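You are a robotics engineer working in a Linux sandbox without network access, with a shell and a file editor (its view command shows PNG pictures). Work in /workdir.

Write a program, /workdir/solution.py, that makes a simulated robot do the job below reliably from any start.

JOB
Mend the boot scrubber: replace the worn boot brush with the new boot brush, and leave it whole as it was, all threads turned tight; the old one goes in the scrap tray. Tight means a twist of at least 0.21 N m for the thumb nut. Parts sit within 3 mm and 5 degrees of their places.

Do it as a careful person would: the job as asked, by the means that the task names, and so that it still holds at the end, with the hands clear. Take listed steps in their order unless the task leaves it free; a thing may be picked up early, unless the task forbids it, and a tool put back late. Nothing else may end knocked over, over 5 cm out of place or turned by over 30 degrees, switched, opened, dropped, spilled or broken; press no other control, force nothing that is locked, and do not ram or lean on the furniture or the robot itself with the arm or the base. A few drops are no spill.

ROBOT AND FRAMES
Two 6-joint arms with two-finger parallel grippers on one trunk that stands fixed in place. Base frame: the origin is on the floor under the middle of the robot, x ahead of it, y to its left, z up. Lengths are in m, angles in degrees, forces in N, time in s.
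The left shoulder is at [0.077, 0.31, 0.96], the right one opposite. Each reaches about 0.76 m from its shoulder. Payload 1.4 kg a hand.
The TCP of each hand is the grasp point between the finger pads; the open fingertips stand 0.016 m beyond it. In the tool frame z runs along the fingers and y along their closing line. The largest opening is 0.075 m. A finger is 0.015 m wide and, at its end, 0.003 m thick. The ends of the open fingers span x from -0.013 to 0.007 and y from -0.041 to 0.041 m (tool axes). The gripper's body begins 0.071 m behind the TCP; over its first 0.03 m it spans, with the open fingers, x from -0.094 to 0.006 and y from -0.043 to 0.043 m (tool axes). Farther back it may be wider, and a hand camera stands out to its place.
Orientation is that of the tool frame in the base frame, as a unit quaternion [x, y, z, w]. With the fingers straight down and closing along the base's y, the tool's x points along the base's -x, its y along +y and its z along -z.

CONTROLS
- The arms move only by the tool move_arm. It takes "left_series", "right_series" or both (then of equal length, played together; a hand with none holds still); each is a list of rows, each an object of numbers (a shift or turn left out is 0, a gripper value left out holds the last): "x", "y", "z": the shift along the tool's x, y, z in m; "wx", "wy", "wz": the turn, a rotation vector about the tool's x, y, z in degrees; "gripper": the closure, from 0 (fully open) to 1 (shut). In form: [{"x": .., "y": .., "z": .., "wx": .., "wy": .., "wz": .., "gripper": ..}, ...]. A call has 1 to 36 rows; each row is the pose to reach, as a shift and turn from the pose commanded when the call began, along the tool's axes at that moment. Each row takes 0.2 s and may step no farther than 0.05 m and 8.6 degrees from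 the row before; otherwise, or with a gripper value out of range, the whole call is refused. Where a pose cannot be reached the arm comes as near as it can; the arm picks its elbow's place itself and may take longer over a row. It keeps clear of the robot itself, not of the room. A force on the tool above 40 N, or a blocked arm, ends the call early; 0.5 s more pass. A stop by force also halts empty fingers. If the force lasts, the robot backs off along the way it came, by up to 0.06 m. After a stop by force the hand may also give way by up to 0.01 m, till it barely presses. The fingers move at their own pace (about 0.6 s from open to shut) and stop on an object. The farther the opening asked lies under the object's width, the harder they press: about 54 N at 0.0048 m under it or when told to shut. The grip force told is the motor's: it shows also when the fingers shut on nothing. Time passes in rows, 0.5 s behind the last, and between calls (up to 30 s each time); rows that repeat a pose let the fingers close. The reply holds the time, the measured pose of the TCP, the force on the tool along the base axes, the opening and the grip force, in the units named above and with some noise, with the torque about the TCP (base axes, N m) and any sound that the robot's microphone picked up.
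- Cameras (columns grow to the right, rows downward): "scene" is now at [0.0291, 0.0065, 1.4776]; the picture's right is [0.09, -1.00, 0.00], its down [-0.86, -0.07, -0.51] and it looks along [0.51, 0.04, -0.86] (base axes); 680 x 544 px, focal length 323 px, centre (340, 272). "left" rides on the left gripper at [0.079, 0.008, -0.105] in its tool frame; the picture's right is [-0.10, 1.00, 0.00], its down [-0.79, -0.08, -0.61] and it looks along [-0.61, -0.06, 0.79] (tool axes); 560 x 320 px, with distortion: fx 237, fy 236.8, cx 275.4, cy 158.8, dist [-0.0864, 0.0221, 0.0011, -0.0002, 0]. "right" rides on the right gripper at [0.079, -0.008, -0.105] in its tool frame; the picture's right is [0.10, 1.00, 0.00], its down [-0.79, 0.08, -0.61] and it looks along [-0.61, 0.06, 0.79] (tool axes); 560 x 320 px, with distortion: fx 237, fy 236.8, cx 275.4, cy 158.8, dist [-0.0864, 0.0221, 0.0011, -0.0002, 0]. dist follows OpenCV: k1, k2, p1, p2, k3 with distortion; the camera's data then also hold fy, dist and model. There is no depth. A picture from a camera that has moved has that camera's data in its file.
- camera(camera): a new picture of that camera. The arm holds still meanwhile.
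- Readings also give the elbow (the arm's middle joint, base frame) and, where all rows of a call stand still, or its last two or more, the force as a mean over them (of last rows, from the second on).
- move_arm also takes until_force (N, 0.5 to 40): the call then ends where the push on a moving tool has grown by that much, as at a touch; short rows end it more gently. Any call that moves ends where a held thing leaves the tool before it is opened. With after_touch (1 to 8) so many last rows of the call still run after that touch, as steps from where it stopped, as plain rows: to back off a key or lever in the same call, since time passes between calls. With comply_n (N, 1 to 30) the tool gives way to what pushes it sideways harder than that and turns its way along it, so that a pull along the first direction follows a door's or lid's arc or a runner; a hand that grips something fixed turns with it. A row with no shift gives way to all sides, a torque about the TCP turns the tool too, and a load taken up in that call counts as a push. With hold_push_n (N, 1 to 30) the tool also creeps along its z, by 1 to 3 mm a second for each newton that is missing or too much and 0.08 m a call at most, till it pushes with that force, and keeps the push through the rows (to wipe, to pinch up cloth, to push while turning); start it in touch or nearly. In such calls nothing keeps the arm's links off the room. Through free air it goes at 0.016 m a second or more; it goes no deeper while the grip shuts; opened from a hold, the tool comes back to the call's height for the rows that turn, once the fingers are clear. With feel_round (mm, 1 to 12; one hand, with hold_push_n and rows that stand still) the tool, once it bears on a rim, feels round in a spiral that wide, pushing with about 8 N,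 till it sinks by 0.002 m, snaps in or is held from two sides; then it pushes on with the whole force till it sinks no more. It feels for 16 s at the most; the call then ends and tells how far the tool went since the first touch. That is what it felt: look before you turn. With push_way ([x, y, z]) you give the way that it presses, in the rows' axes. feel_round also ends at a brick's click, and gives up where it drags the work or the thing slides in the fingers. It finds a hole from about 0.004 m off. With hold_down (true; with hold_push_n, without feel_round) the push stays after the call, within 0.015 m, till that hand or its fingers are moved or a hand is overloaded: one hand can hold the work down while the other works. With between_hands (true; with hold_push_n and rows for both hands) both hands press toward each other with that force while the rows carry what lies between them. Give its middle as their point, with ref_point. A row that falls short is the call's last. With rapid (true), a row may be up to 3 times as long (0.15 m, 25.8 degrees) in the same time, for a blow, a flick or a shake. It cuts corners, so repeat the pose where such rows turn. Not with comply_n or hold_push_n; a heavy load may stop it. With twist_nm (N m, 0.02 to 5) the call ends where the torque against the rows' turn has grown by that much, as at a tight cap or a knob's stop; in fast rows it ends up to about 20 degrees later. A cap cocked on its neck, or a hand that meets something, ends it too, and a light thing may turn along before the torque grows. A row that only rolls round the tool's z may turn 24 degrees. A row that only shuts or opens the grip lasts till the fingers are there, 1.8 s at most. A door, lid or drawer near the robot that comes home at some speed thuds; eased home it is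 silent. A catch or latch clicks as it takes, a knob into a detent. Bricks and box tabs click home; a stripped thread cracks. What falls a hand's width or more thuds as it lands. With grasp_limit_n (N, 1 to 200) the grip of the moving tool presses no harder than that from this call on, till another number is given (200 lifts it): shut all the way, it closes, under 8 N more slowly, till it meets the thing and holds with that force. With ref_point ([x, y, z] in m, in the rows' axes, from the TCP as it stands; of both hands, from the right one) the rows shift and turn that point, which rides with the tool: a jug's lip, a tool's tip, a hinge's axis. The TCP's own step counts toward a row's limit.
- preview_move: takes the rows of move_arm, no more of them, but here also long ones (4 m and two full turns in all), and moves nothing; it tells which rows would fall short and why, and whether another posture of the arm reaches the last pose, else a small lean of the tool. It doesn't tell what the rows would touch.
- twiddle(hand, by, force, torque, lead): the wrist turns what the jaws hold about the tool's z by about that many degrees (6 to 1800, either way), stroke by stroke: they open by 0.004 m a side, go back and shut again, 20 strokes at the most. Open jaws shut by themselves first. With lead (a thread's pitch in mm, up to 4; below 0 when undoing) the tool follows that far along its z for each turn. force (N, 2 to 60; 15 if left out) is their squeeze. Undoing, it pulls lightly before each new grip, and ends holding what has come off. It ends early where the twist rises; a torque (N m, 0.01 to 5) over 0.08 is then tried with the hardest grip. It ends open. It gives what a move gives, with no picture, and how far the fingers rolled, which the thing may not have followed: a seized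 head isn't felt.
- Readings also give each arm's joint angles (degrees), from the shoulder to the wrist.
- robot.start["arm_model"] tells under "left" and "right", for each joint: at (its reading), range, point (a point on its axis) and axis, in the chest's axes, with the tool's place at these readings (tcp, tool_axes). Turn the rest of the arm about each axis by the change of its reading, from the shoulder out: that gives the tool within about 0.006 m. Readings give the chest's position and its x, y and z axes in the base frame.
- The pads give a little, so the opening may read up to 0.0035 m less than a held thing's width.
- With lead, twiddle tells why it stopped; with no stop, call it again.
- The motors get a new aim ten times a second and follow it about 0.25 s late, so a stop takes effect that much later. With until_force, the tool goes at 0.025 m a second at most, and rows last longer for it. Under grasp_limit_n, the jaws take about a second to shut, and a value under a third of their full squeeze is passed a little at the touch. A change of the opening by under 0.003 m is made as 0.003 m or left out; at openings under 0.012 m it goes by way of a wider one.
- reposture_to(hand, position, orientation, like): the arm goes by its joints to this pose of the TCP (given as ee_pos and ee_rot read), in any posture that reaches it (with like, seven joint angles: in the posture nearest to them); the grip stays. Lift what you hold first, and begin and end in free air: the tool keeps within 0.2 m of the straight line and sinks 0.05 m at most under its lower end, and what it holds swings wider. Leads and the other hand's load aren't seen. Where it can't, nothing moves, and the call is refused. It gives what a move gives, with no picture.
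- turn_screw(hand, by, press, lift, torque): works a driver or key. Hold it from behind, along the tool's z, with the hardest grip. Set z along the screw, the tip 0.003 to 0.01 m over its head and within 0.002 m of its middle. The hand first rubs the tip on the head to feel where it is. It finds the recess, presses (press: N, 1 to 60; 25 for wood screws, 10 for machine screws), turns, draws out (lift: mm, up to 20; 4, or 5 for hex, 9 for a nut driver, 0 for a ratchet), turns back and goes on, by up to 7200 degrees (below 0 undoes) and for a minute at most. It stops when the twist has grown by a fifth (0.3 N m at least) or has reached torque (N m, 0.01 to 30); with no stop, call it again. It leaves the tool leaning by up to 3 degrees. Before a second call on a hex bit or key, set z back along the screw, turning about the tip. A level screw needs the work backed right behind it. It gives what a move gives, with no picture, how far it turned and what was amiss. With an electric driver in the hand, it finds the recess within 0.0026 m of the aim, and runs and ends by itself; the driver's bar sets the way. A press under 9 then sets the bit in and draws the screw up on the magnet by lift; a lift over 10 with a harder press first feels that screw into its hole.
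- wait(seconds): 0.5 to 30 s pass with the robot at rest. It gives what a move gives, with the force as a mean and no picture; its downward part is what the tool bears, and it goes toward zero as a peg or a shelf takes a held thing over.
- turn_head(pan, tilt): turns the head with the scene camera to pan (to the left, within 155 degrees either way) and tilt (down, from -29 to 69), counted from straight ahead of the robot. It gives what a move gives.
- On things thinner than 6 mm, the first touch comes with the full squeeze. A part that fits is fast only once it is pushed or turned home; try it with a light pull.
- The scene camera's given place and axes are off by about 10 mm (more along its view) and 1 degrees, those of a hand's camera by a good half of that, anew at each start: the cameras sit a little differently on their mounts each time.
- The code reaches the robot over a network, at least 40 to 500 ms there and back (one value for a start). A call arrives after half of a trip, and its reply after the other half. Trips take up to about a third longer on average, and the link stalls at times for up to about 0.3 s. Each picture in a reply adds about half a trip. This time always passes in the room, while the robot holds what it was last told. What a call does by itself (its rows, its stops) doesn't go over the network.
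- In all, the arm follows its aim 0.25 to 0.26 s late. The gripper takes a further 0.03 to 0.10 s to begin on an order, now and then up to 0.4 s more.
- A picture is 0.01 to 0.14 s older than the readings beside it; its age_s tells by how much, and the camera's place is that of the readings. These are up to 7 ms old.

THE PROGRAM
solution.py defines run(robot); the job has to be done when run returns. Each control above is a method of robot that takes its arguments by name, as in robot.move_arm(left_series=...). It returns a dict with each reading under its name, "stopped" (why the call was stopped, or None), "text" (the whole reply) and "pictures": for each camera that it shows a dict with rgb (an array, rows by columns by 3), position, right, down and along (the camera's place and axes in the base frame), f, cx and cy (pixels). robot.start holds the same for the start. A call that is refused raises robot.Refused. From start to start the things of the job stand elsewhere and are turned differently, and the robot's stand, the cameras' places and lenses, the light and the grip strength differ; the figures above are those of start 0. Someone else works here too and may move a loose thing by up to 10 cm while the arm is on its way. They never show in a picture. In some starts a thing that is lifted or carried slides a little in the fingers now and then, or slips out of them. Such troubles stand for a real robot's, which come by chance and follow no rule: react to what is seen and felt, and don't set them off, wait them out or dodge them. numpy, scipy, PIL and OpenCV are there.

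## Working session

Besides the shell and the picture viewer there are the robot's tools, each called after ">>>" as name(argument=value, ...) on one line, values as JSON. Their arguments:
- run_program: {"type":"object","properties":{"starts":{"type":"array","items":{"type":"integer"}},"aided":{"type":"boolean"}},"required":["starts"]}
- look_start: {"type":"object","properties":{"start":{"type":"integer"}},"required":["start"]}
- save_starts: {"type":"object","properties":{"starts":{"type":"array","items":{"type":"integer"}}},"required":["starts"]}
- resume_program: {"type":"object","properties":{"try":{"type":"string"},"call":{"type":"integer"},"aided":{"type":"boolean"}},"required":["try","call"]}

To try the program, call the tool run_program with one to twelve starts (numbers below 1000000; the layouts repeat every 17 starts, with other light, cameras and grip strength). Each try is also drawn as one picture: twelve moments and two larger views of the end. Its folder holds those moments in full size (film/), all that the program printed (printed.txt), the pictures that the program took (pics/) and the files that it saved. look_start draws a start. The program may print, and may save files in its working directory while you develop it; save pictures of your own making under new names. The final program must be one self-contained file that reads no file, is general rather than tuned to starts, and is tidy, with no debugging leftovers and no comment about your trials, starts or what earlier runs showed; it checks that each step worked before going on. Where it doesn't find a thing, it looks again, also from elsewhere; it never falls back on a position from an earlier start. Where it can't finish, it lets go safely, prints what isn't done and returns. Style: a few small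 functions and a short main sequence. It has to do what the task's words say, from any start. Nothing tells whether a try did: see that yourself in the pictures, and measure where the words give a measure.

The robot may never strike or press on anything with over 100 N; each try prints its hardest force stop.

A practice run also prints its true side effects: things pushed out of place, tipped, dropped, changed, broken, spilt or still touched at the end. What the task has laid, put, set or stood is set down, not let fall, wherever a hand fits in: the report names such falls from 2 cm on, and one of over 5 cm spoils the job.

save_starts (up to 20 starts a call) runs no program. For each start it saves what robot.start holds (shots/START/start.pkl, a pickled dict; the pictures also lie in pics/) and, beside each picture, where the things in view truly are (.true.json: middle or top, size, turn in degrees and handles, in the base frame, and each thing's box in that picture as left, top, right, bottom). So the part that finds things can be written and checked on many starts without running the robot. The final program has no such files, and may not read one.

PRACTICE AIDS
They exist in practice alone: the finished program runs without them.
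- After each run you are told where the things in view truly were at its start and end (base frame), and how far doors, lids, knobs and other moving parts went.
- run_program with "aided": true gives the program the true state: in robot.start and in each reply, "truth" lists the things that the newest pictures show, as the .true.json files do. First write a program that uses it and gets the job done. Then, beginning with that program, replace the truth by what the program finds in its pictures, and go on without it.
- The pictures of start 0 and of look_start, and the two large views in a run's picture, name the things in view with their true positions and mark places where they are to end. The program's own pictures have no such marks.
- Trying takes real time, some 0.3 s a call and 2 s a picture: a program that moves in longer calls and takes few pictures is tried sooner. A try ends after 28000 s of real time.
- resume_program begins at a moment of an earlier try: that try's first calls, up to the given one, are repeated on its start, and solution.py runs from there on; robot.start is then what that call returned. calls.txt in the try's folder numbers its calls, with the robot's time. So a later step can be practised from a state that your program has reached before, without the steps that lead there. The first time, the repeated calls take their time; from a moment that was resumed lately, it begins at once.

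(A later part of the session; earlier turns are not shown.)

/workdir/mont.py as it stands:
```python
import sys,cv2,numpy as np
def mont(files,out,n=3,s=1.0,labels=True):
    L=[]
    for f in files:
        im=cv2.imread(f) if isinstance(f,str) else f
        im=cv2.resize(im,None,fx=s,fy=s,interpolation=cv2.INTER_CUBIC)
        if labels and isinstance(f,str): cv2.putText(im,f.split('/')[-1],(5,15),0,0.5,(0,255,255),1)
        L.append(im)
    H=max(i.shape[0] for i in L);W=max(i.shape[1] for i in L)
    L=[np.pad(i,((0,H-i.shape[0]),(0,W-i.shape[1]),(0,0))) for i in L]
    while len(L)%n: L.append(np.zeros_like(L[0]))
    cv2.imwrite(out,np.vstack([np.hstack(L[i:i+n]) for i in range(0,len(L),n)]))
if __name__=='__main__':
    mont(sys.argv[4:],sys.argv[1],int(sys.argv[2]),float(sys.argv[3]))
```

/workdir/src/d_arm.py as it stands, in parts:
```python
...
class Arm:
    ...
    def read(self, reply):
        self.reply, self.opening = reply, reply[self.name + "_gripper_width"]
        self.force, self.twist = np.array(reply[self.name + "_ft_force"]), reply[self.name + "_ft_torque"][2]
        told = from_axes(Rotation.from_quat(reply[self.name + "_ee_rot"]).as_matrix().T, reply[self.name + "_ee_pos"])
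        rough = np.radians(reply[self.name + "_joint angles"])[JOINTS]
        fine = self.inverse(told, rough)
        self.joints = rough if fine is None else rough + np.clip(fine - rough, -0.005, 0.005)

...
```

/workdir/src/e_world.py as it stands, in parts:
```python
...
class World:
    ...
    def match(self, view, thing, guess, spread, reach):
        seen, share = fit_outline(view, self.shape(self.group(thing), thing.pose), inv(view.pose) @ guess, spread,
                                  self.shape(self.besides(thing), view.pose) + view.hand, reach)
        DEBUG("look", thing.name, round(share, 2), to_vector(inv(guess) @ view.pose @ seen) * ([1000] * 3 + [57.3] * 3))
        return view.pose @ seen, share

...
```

```bash
cd /workdir; cat > lg.sh <<'E'
#!/bin/bash
# lg.sh RUN STEP [pattern to drop]
awk -v s="===== $2 " 'index($0,"=====")==1{on=(index($0,s)==1)} on' runs/$1/dbg.txt | grep -Ev "${3:-^  t}" | sed -E 's/ +/ /g; s/np.float64//g' | cut -c1-${4:-190}
E
chmod +x lg.sh; ./lg.sh 017_start34 1; ./lg.sh 017_start34 3 | head -20;  ./lg.sh 017_start44 3 | head -14; ./lg.sh 017_start37 3; ./lg.sh 017_start37 4 | head -30
```

```text
===== 1 take off the left nut
strokes left 0 -100.0 100.0
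look scrubber 0.78 [-13.15 11.24 1.01 0.49 -0.25 -0.06] fit (63, 354)
look scrubber 0.8 [ 0.34 -0.54 -0.47 -0.22 -0.03 0.04] fit (64, 319)
pull 0.5206481697082044
pull 0.8233664038630462
pull 7.227625354491396
look left nut 0.8 [ 1.23 1.21 0.85 -0.45 -0.93 0.01] fit (65, 50)
MISHAP the left nut is held awkwardly
 truth 101 ('scrubber ', 437, -30, 819, -102.0, 0) ('new boot ', 424, 309, 802, -112.0, 0) ('scraper f', 437, -30, 828, -102.0, 0) ('thumb nut', 463, 96, 854, -45.0, 2) ('thumb nut', 411, -1
lower 83.0 [ 0.07 0.81 75.02]
lower 75.0 [-0.32 0.21 73.83]
look left nut 0.0 [-0. 0. 0. -0. 0. -0.] fit (65, 50)
cand 0 0.56 0.0 [592.26 -15.89 780. ]
look left nut 0.0 [-0. 0. 0. -0. 0. -0.] fit (65, 50)
cand 0 0.48 0.0 [350.15 5.68 780. ]
look left nut 0.0 [-0. 0. -0. -0. 0. -0.] fit (65, 50)
cand 0 0.42 0.0 [317.41 60.42 780. ]
look left nut 0.0 [-0. 0. -0. -0. 0. -0.] fit (65, 50)
cand 0 0.33 0.0 [280.73 132.2 780. ]
look left nut 0.06 [-1.29 -0.07 -0.04 0. -0.01 -0.02] fit (66, 18)
cand 0 0.31 0.06 [658.01 128.59 779.96]
look left nut 0.0 [-0. 0. -0. -0. 0. -0.] fit (66, 18)
cand 0 0.25 0.0 [555.16 103.32 780. ]
look left nut 0.0 [-0. 0. -0. -0. 0. -0.] fit (66, 18)
cand 0.0183 0.5 0.0 [351.91 20.88 798.3 ]
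look left nut 0.0 [-0. 0. 0. -0. 0. -0.] fit (66, 18)
cand 0.0183 0.43 0.0 [346.79 -43.68 798.3 ]
look left nut 0.0 [-0. 0. 0. -0. 0. -0.] fit (66, 18)
cand 0.04 0.54 0.0 [544.24 -57.11 820. ]
look left nut 0.0 [-0. 0. 0. -0. 0. -0.] fit (66, 18)
cand 0.04 0.52 0.0 [353.68 36.07 820. ]
look left nut 0.0 [-0. 0. 0. -0. 0. -0.] fit (66, 18)
cand 0.04 0.49 0.0 [559.78 10.38 820. ]
look left nut 0.0 [-0. 0. -0. -0. 0. -0.] fit (66, 18)
cand 0.04 0.4 0.0 [349.48 -25.63 820. ]
look left nut 0.0 [-0. 0. 0. -0. 0. -0.] fit (67, 30)
cand 0.04 0.25 0.0 [524.77 106.84 820. ]
look left nut 0.0 [-0. 0. -0. -0. 0. -0.] fit (67, 30)
cand 0.06 0.53 0.0 [354.52 48.42 840. ]
look left nut 0.0 [-0. 0. -0. -0. 0. -0.] fit (67, 30)
cand 0.06 0.37 0.0 [349.31 -6.66 840. ]
look left nut 0.0 [-0. 0. -0. -0. 0. -0.] fit (68, 23)
cand 0.06 0.35 0.0 [466.76 -91.95 840. ]
look left nut 1.0 [-2.88 -2.51 -0.06 0.02 -0.08 -0.07] fit (69, 11)
cand 0 0.95 1.0 [419.88 174.51 779.94]
look left nut 0.0 [-0. 0. 0. -0. 0. -0.] fit (69, 11)
cand 0 0.72 0.0 [ 426. -161. 780.]
look left nut 0.0 [ 0. 0. 0. -0. 0. -0.] fit (69, 11)
cand 0 0.67 0.0 [762. 61. 780.]
look left nut 0.0 [ 0. 0. 0. -0. 0. -0.] fit (69, 11)
cand 0 0.56 0.0 [411. 268. 780.]
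look left nut 0.0 [ 0. 0. 0. -0. 0. -0.] fit (69, 11)
cand 0 0.55 0.0 [ 597. -407. 780.]
look left nut 1.0 [-2.18 -1.51 -0.6 0.05 -0.09 0.08] fit (70, 12)
cand 0.0183 0.96 1.0 [410.18 170.51 797.7 ]
look left nut 0.0 [ 0. 0. 0. -0. 0. -0.] fit (70, 12)
cand 0.0183 0.71 0.0 [ 417. -158. 798.3]
look left nut 0.0 [ 0. 0. 0. -0. 0. -0.] fit (70, 12)
cand 0.04 0.57 0.0 [423. 349. 820.]
look left nut 0.0 [ 0. 0. 0. -0. 0. -0.] fit (70, 12)
cand 0.04 0.57 0.0 [387. 253. 820.]
look left nut 0.0 [ 0. 0. 0. -0. 0. -0.] fit (70, 12)
cand 0.06 0.68 0.0 [ 390. -146. 840.]
plan left nut left 5 0 0.3892262231942425 6.813757444979046
look left nut 0.63 [ 10.63 20.72 -11.63 -0.16 -0.03 -0.12] fit (71, 35)
look left nut 0.67 [-0.01 1.36 -1.75 -0.01 0.05 -0.01] fit (72, 48)
look left nut 0.57 [ 0.21 -0.11 -1.75 0.03 3.15 0. ] fit (73, 56)
look scrubber 0.92 [ 1.43 -1.11 -0.18 -0.17 0.48 -0.03] fit (74, 320)
look scrubber 0.86 [ 0.37 -0.2 -0.09 0.08 0.01 -0.07] fit (75, 278)
look left nut 0.35 [ 4.44 -0.03 0.82 -0. 2.08 0. ] fit (76, 55)
aligned [0.29 0.08 3.89]
 truth 128 ('scrubber ', 437, -30, 819, -102.0, 0) ('new boot ', 424, 309, 802, -112.0, 0) ('scraper f', 437, -30, 828, -102.0, 0) ('thumb nut', 400, 106, 808, 132.0, 3) ('thumb nut', 411, -
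lower 3.9 [0.66 1.01 3.37]
look scrubber 0.85 [-1.22 0.88 1.02 -0.16 -0.19 0.1 ] fit (77, 464)
look left nut 0.74 [ 4.07 0.21 -0.28 -0.01 0.15 -0.01] fit (78, 38)
put left nut True 4.1
 truth 133 ('scrubber ', 437, -30, 819, -102.0, 0) ('new boot ', 424, 309, 802, -112.0, 0) ('scraper f', 437, -30, 828, -102.0, 0) ('thumb nut', 400, 106, 807, 132.0, 0) ('thumb nut', 411, -
== saved 1 call 133
===== 3 take off the scraper frame
plan scraper frame left 20 0 -59.71718442769638 21.46850921711001
aside [0.6 0.24 0.78] -165.00000000000003
plan scraper frame left 20 0 -59.71718442769638 21.46850921711001
look scrubber 0.79 [-10.3 15.99 1.85 0.44 -0.76 -0.29] fit (90, 265)
look scraper frame 0.67 [-1.38 0.05 0.87 0.19 -0.18 -0.17] fit (91, 138)
look scrubber 0.63 [-0.51 -0.66 -0.22 0.34 0.03 0.2 ] fit (92, 248)
look scraper frame 0.44 [ 0.9 0.1 0.54 0.01 -0.02 0.02] fit (93, 115)
MISHAP the scraper frame is not where it was
 truth 215 ('scrubber ', 437, -30, 819, -102.0, 0) ('new boot ', 424, 309, 802, -112.0, 0) ('scraper f', 437, -30, 828, -102.0, 0) ('thumb nut', 400, 106, 807, 132.0, 0) ('thumb nut', 346, -
look scraper frame 0.05 [-6.97 6.72 2.54 0.07 0.16 -0.17] fit (94, 82)
cand 0 0.28 0.05 [344.93 125.46 782.54]
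look scraper frame 0.0 [ 0. 0. -0. -0. -0. 0.] fit (94, 82)
cand 0 0.28 0.0 [447.29 -2.19 780. ]
look scraper frame 0.14 [-0.77 0.37 -1.86 -0.01 -0.55 -0.09] fit (95, 107)
cand 0 0.26 0.14 [316.48 122.93 778.14]
look scraper frame 0.21 [-5.18 0.33 3.63 0.88 -0.22 5.34] fit (96, 156)
cand 0 0.25 0.21 [626.5 -98.43 783.63]
look scraper frame 0.0 [0. 0. 0. 0. 0. 0.] fit (97, 40)
cand 0 0.24 0.0 [342.75 94.35 780. ]
===== 3 take off the scraper frame
plan scraper frame right 15 0 36.447431593789844 -7.550957732944198
aside [ 0.43 -0.45 0.78] -30.000000000000004
plan scraper frame right 15 0 36.447431593789844 -7.550957732944198
look scrubber 0.53 [-1.1 -0.54 2.6 -0.33 -0.02 -0.35] fit (78, 303)
look scraper frame 0.53 [ 0.77 -0. -0.56 -0.13 -0.01 -0.02] fit (79, 161)
look scrubber 0.24 [ 1.44 -0.86 0.98 0.06 0.77 0.44] fit (80, 310)
look scraper frame 0.26 [-2.44 1.08 1.74 -0.08 -0.48 0.18] fit (81, 155)
MISHAP the scraper frame is not where it was
 truth 191 ('scrubber ', 368, 94, 819, -93.0, 0) ('new boot ', 359, 354, 802, 12.0, 0) ('scraper f', 368, 94, 828, -93.0, 0) ('thumb nut', 306, 223, 807, -149.0, 0) ('thumb nut', 295, -27, 8
look scraper frame 0.21 [ 0.79 -6.71 -1.5 0.58 -0.06 1.54] fit (82, 139)
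cand 0 0.29 0.21 [572.6 102.31 778.5 ]
look scraper frame 0.0 [ 0. 0. -0. -0. 0. 0.] fit (82, 139)
cand 0 0.28 0.0 [375.08 68.86 780. ]
===== 3 take off the scraper frame
plan scraper frame left 10 0 -49.69764040937278 -102.2019972728918
aside [0.35 0.36 0.78] -90.00000000000001
plan scraper frame left 10 0 -49.69764040937278 -102.2019972728918
look scrubber 0.84 [-7.56 14.53 1.5 0.1 -0.42 -0.23] fit (78, 254)
look scraper frame 0.77 [-2.19 -0.28 2.24 0.15 0.18 0.11] fit (79, 120)
look scrubber 0.62 [-0.33 -0.37 -0.36 0.02 -0.23 -0.1 ] fit (80, 331)
look scraper frame 0.61 [-0.46 -0.13 -0.31 0.13 -0.03 -0.07] fit (81, 174)
look scraper frame 0.77 [ 2.21 -0.73 -1.48 0.32 -0.6 0.07] fit (82, 262)
look scraper frame 0.91 [-0.21 -0.12 0.27 0.44 0.02 -0.06] fit (83, 277)
aligned [2.55 0.93 5.2 ]
 truth 206 ('scrubber ', 451, 17, 819, -86.0, 0) ('new boot ', 511, 273, 802, 10.0, 0) ('scraper f', 347, 351, 796, -90.0, 0) ('thumb nut', 375, 138, 807, -140.0, 0) ('thumb nut', 393, -113,
lower 5.2 [2.53 0.83 4.58]
look scraper frame 0.99 [-2.05 2.9 -1.01 -0.06 -0.48 0.82] fit (84, 187)
put scraper frame True 5.5
 truth 211 ('scrubber ', 451, 17, 819, -86.0, 0) ('new boot ', 511, 273, 802, 10.0, 0) ('scraper f', 347, 351, 791, -90.0, 0) ('thumb nut', 375, 138, 807, -140.0, 0) ('thumb nut', 393, -113,
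== saved 3 call 211
===== 4 put the worn brush in the scrap tray
plan worn brush right 20 0.0 55.26332642099257 0.8150538754395313
look scrubber 0.47 [ 5.06 -10.7 -0.03 0.45 0.86 0.18] fit (85, 201)
look worn brush 0.12 [-0.18 -0.05 -0.12 0.01 0.02 -0. ] fit (86, 43)
MISHAP the worn brush is not where it was
 truth 215 ('scrubber ', 451, 17, 819, -86.0, 0) ('new boot ', 511, 273, 802, 10.0, 0) ('scraper f', 347, 351, 791, -90.0, 0) ('thumb nut', 375, 138, 807, -140.0, 0) ('thumb nut', 393, -113,
look worn brush 0.0 [ 0. 0. 0. -0. -0. -0.] fit (86, 43)
cand 0 0.51 0.0 [463.54 -98.94 780. ]
look worn brush 0.0 [-0. -0. 0. 0. -0. -0.] fit (86, 43)
cand 0 0.5 0.0 [448.31 159.92 780. ]
look worn brush 0.0 [ 0. 0. 0. 0. 0. -0.] fit (86, 43)
cand 0 0.47 0.0 [520.84 -24.9 780. ]
look worn brush 0.0 [-0. 0. 0. -0. -0. -0.] fit (86, 43)
cand 0 0.45 0.0 [514.83 84.1 780. ]
look worn brush 0.0 [ 0. -0. 0. 0. 0. -0.] fit (86, 43)
cand 0 0.37 0.0 [428.21 -35.11 780. ]
look worn brush 0.0 [ 0. -0. -0. 0. -0. 0.] fit (86, 43)
cand 0 0.36 0.0 [520.84 28.35 780. ]
look worn brush 0.52 [-7.51 -0.24 1.66 0.95 0.13 8.22] fit (87, 25)
cand 0.0183 0.47 0.52 [443.06 154.84 799.96]
look worn brush 0.27 [ 1.9 9.75 2.07 0.11 0.2 -0.82] fit (88, 37)
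cand 0.0183 0.44 0.27 [458.08 -91.05 800.37]
look worn brush 0.17 [-0. 5.71 1.17 0. -0.02 0.14] fit (89, 24)
cand 0.0183 0.42 0.17 [508.33 78.33 799.47]
look worn brush 0.0 [ 1.38 -0. -0.35 -0.01 -0.03 -0.05] fit (90, 16)
cand 0.0183 0.35 0.0 [418.94 -17.06 797.95]
look worn brush 0.48 [-9.32 11.75 1.83 1.01 0.14 7.23] fit (91, 27)
cand 0.04 0.42 0.48 [427.07 135.89 821.83]
look worn brush 0.02 [ 0. -0.75 -0.18 -0. 0.01 -0.1 ] fit (92, 43)
cand 0.04 0.36 0.02 [463.98 -62.07 819.82]
```

```bash
cd /workdir && R=runs/017_start; python mont.py tmp/m.png 2 0.7 ${R}44/fits/078.jpg ${R}44/fits/080.jpg ${R}34/fits/092.jpg ${R}34/fits/076.jpg ${R}37/fits/085.jpg ${R}37/fits/080.jpg
```

```text
(no output)
```

View /workdir/tmp/m.png

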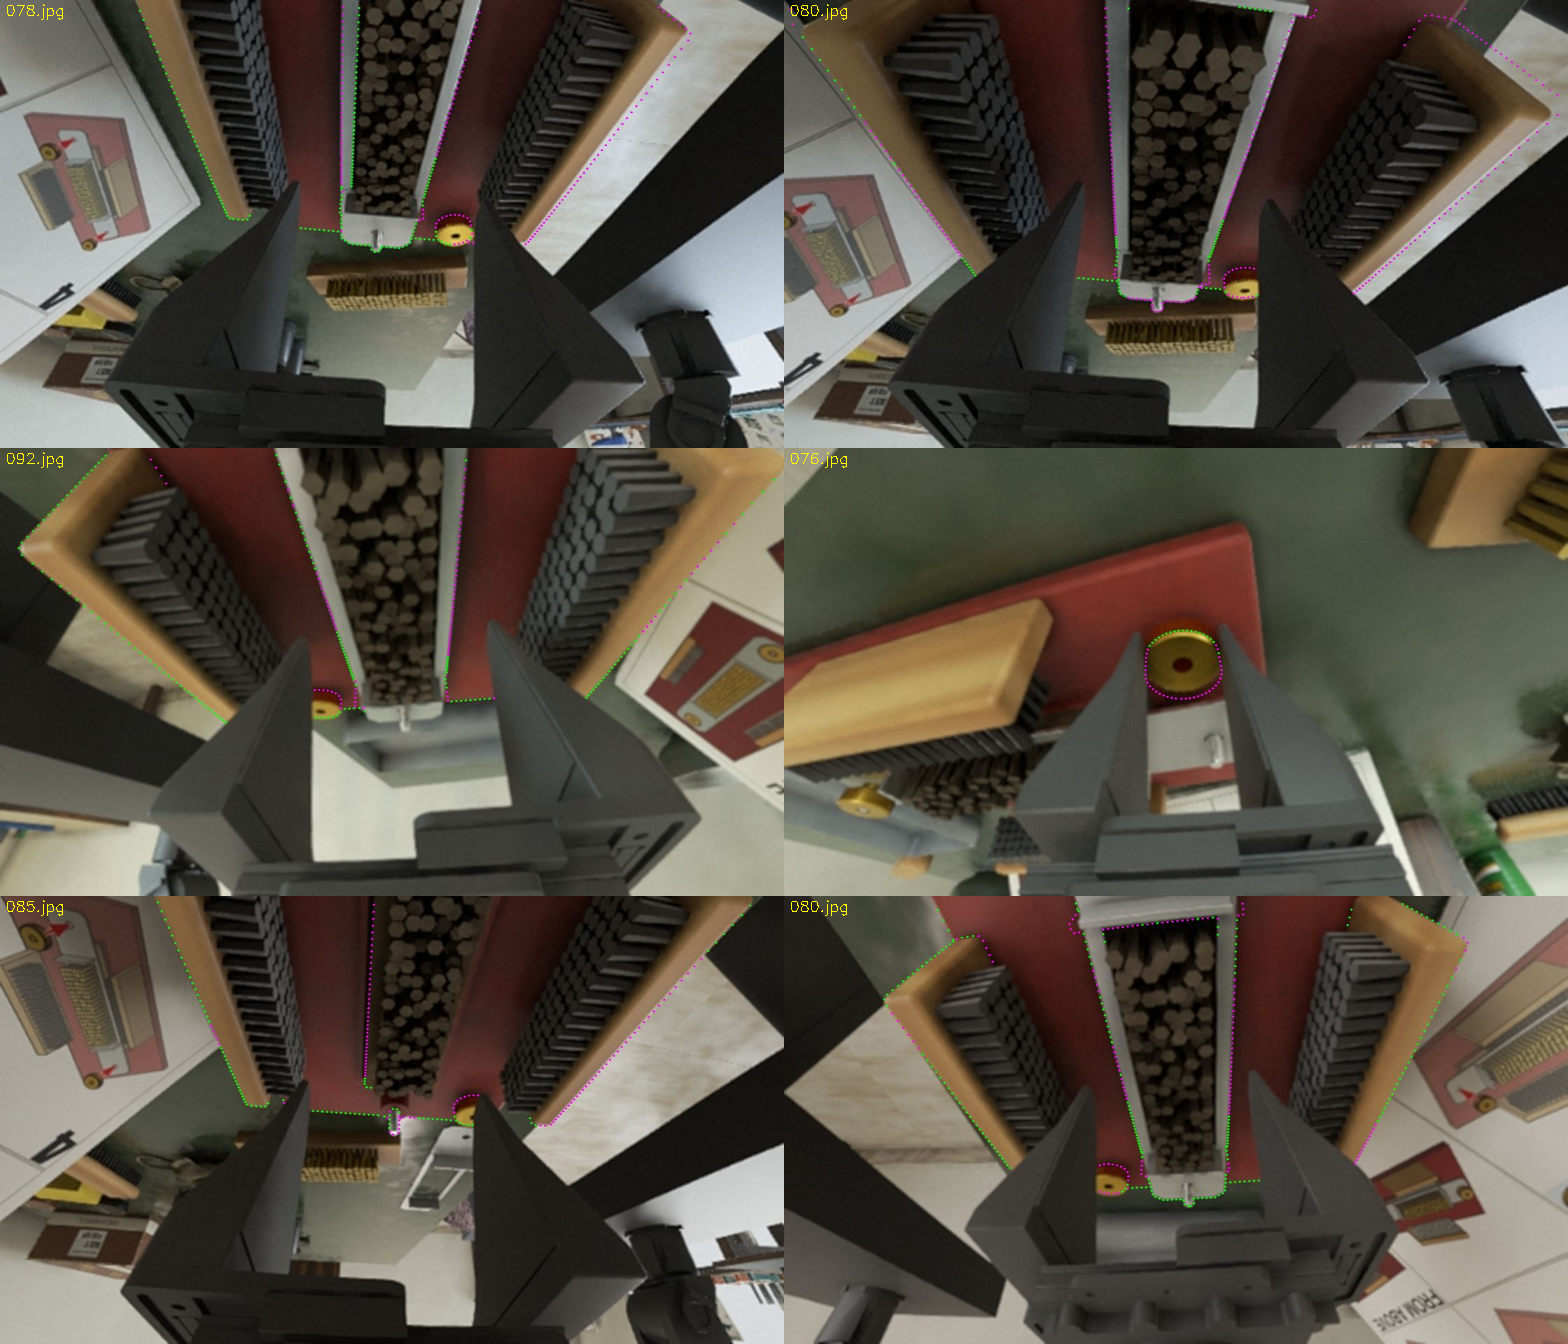

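```bash
cd /workdir && python - <<'E'
import re,cv2,mont,numpy as np
ims=[]
for s in(34,37,44):
    L=open(f'runs/017_start{s}/dbg.txt').read().split('===== 3')[0].split('\n')
    for l in L:
        m=re.match(r'look \w+ nut ([\d.]+) .*fit \((\d+), (\d+)',l)
        if m and float(m[1])>.2 and int(m[3])>30:
            im=cv2.imread(f'runs/017_start{s}/fits/{int(m[2]):03d}.jpg'); b,g,r=[im[...,k].astype(int) for k in range(3)]
            y,x=np.nonzero(((g>200)&(r<90)&(b<90))|((r>180)&(b>180)&(g<90))); cx,cy=int(np.median(x)),int(np.median(y))
            c=np.pad(im,((110,110),(110,110),(0,0)))[cy:cy+220,cx:cx+220].copy(); cv2.putText(c,f'{s}:{m[2]} {m[1]}',(3,14),0,.5,(0,255,255),1); ims.append(c)
mont.mont(ims[:24],'tmp/m.png',6,1.1)
E
```

```text
(no output)
```

View /workdir/tmp/m.png

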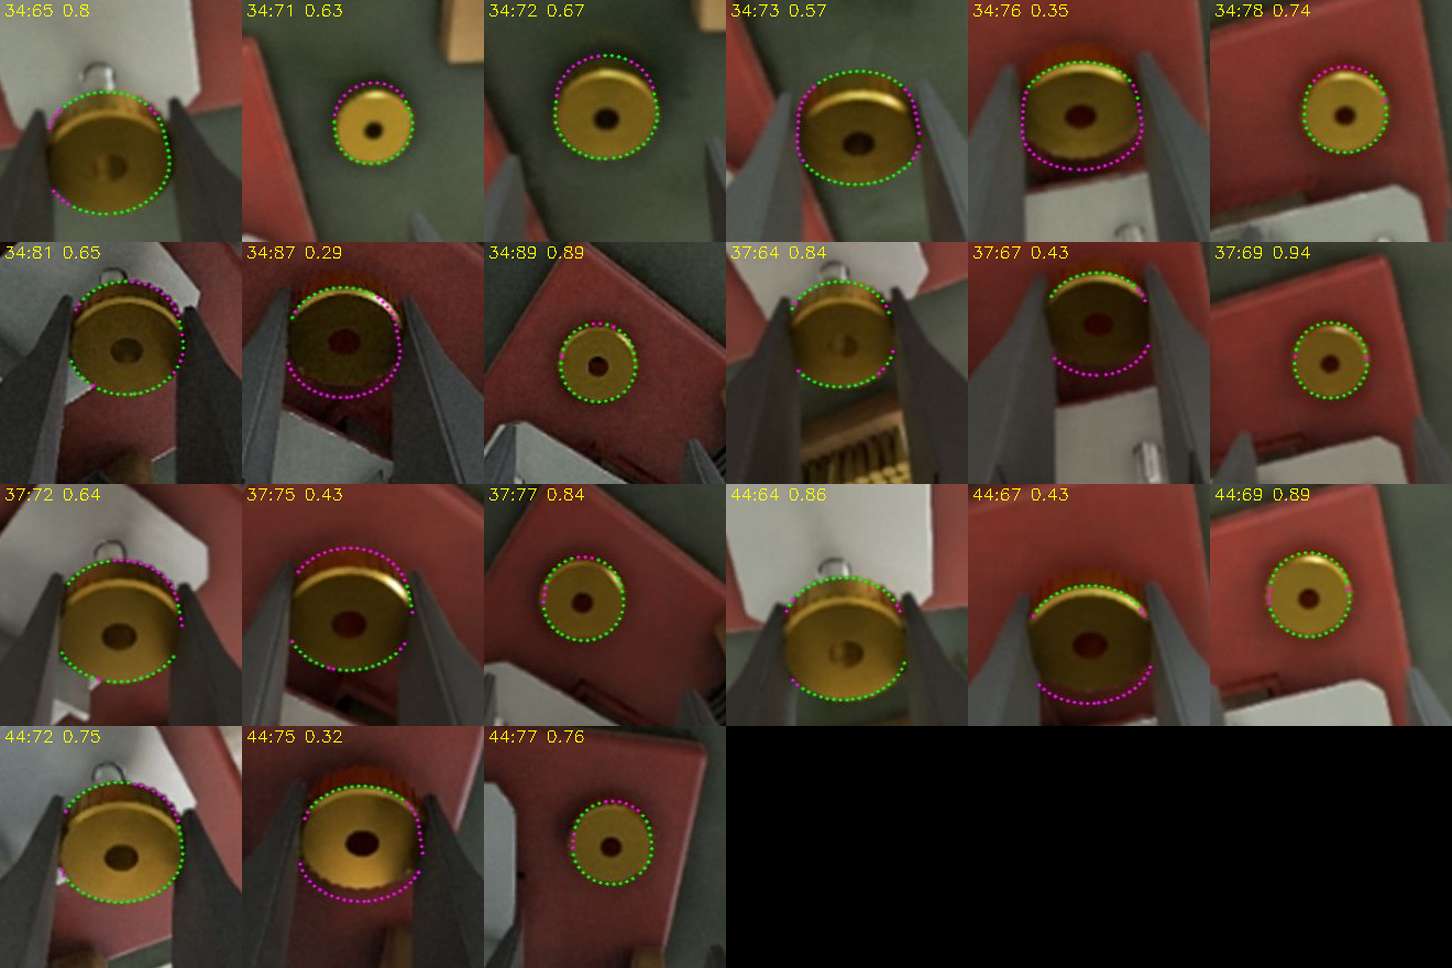

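```bash
cd /workdir; ls; wc -l src/*; cat dev.py; cat solution.py; cat lg.sh
```

```text
__pycache__
bal.py
det.py
dev.py
dims.py
exp1.py
exp2.py
kin.py
lg.sh
lib0.py
mont.py
pics
plantest.py
runs
shots
solution.py
src
start0
t1.py
t2.py
t3.py
t4.py
t5.py
t6.py
t7.py
t8.py
tmp
top.py
vis0.py
   78 src/a_geom.py
   89 src/b_shapes.py
  166 src/c_vision.py
  164 src/d_arm.py
  103 src/e_world.py
  159 src/g_calibrate.py
  210 src/h_carry.py
   91 src/i_nuts.py
   23 src/z_main.py
 1083 total
"""development helpers: join the sources, log to files"""
import glob,pickle,os,cv2,numpy as np
def source(): return ''.join(open(f).read() for f in sorted(glob.glob('/workdir/src/*.py')))
N=[0]; LOGF=[None]; FITS=[]
def log(*a):
    if LOGF[0] is None: LOGF[0]=open('dbg.txt','a')
    with np.printoptions(precision=2,suppress=True,linewidth=200):
        print(*a,file=LOGF[0],flush=True)
def overlay(view,uv,ok,s=2):
    im=cv2.resize(view.rgb[:,:,::-1],None,fx=s,fy=s,interpolation=cv2.INTER_CUBIC)
    for p,o in zip(uv,ok):
        cv2.circle(im,tuple((((p+0.5)*s-0.5)*16).astype(int)),16,(0,255,0) if o else (255,0,255),-1,cv2.LINE_AA,4)
    return im
SAVE=[True]; LAST=[0]
def DEBUG(kind,*a):
    if kind=='fit':
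        FITS.append(a); del FITS[:-40]
        if SAVE[0]:
            N[0]+=1; os.makedirs('fits',exist_ok=True); cv2.imwrite('fits/%03d.jpg'%N[0],overlay(*a),[1,80]); LAST[0]=(N[0],len(a[2]))
    elif kind=='move':
        arm,opt,n=a; r=arm.reply
        ex=[l for l in r['text'].split('\n') if not l.startswith(('left_','right_','time','chest','head','left joints','right joints'))]
        log('  t%.1f'%r['time_s'],arm.name[0],'n',n,arm.pose[:3,3]*1000,'F',arm.force,'Tz',r[arm.name+'_ft_torque'][2],'w',round(arm.opening*1000,1),'g',r[arm.name+'_grip_force'],opt or '',*ex)
    else:
        log(kind,*a,*(['fit',LAST[0]] if kind=='look' else []))
        if kind in('put','MISHAP','aligned') and ROBOT[0]: log('    truth',ROBOT[0].n,*short(ROBOT[0].last if kind=='put' else ROBOT[0].seen,'scrubber base','boot','frame','nut','tray'))
def load(g):
    g['DEBUG']=DEBUG; g['log']=log
    exec(compile(source(),'joined','exec'),g)
class Proxy:
    """counts calls; keeps the newest truth"""
    def __init__(s,robot,n=0):
        s.r=robot; s.n=n; s.start=robot.start; s.Refused=robot.Refused; s.truth={}; s.seen={}; s.note(robot.start)
    def note(s,rep):
        for t in rep.get('truth') or []:
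            k=t['name']
            if k=='thumb nut':
                old=[kk for kk in s.truth if kk.startswith('nut')]
                near=[kk for kk in old if np.linalg.norm(np.array(s.truth[kk]['centre'])-t['centre'])<0.02]
                k=near[0] if near else 'nut%d'%len(old)
            s.truth[k]=t
        s.last=rep
        if rep.get('truth'): s.seen=rep
    def __getattr__(s,k):
        f=getattr(s.r,k)
        def g(**a):
            rep=f(**a); s.n+=1; s.note(rep); return rep
        return g
def short(rep,*keys):
    return [(t['name'][:9],*[round(c*1000) for c in t['centre']],t.get('yaw'),t.get('tilt')) for t in rep.get('truth') or [] if 'centre' in t and any(k in t['name'] for k in keys)]
def save(world,tag):
    ix=lambda t: None if t is None else world.things.index(t)
    st={'n':world.robot.n,'arms':[{k:v for k,v in a.__dict__.items() if k not in('robot','reply')}|{'load':ix(a.load)} for a in world.arms],
        'poses':[(t.pose,ix(t.host)) for t in world.things],'extra':{k:v for k,v in world.__dict__.items() if isinstance(v,(np.ndarray,float,int))}}
    pickle.dump(st,open('state_%s.pkl'%tag,'wb')); log('== saved',tag,'call',world.robot.n)
def restore(g,robot,path):
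    st=pickle.load(open(path,'rb'))
    class R: start=pickle.load(open(os.path.dirname(path)+'/start.pkl','rb'))
    pickle.dump(R.start,open('start.pkl','wb'))
    w=g['World'](R); w.robot=Proxy(robot,st['n']); th=lambda i: None if i is None else w.things[i]
    for a,d in zip(w.arms,st['arms']): a.__dict__.update(d); a.robot=w.robot; a.load=th(a.load)
    for t,(p,h) in zip(w.things,st['poses']): t.pose=p; t.host=th(h)
    w.__dict__.update(st['extra']); r=w.robot.wait(seconds=.5)
    for a in w.arms: a.read(r)
    return w
def main(g,robot,resume=None,first=0,last=99):
    import traceback
    if resume: w=restore(g,robot,resume)
    else: pickle.dump(robot.start,open('start.pkl','wb')); w=g['World'](Proxy(robot))
    ROBOT[0]=w.robot
    for i,(name,f,*a) in enumerate(g['job'](w)):
        if not first<=i<=last: continue
        log('=====',i,name)
        try: f(w,*a)
        except Exception as e: log('FAILED',i,name,repr(e),traceback.format_exc()[-700:]); print('FAILED',name,e); break
        save(w,str(i))
    else: log('ALL DONE')
    for a in w.arms: g['let_go'](a); g['go_home'](a)
    w.robot.camera(camera='scene')
ROBOT=[None]
import sys; sys.path.insert(0,'/workdir')
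import dev; dev.load(globals())
def run(robot): dev.main(globals(),robot)
#!/bin/bash
# lg.sh RUN STEP [pattern to drop]
awk -v s="===== $2 " 'index($0,"=====")==1{on=(index($0,s)==1)} on' runs/$1/dbg.txt | grep -Ev "${3:-^  t}" | sed -E 's/ +/ /g; s/np.float64//g' | cut -c1-${4:-190}
```

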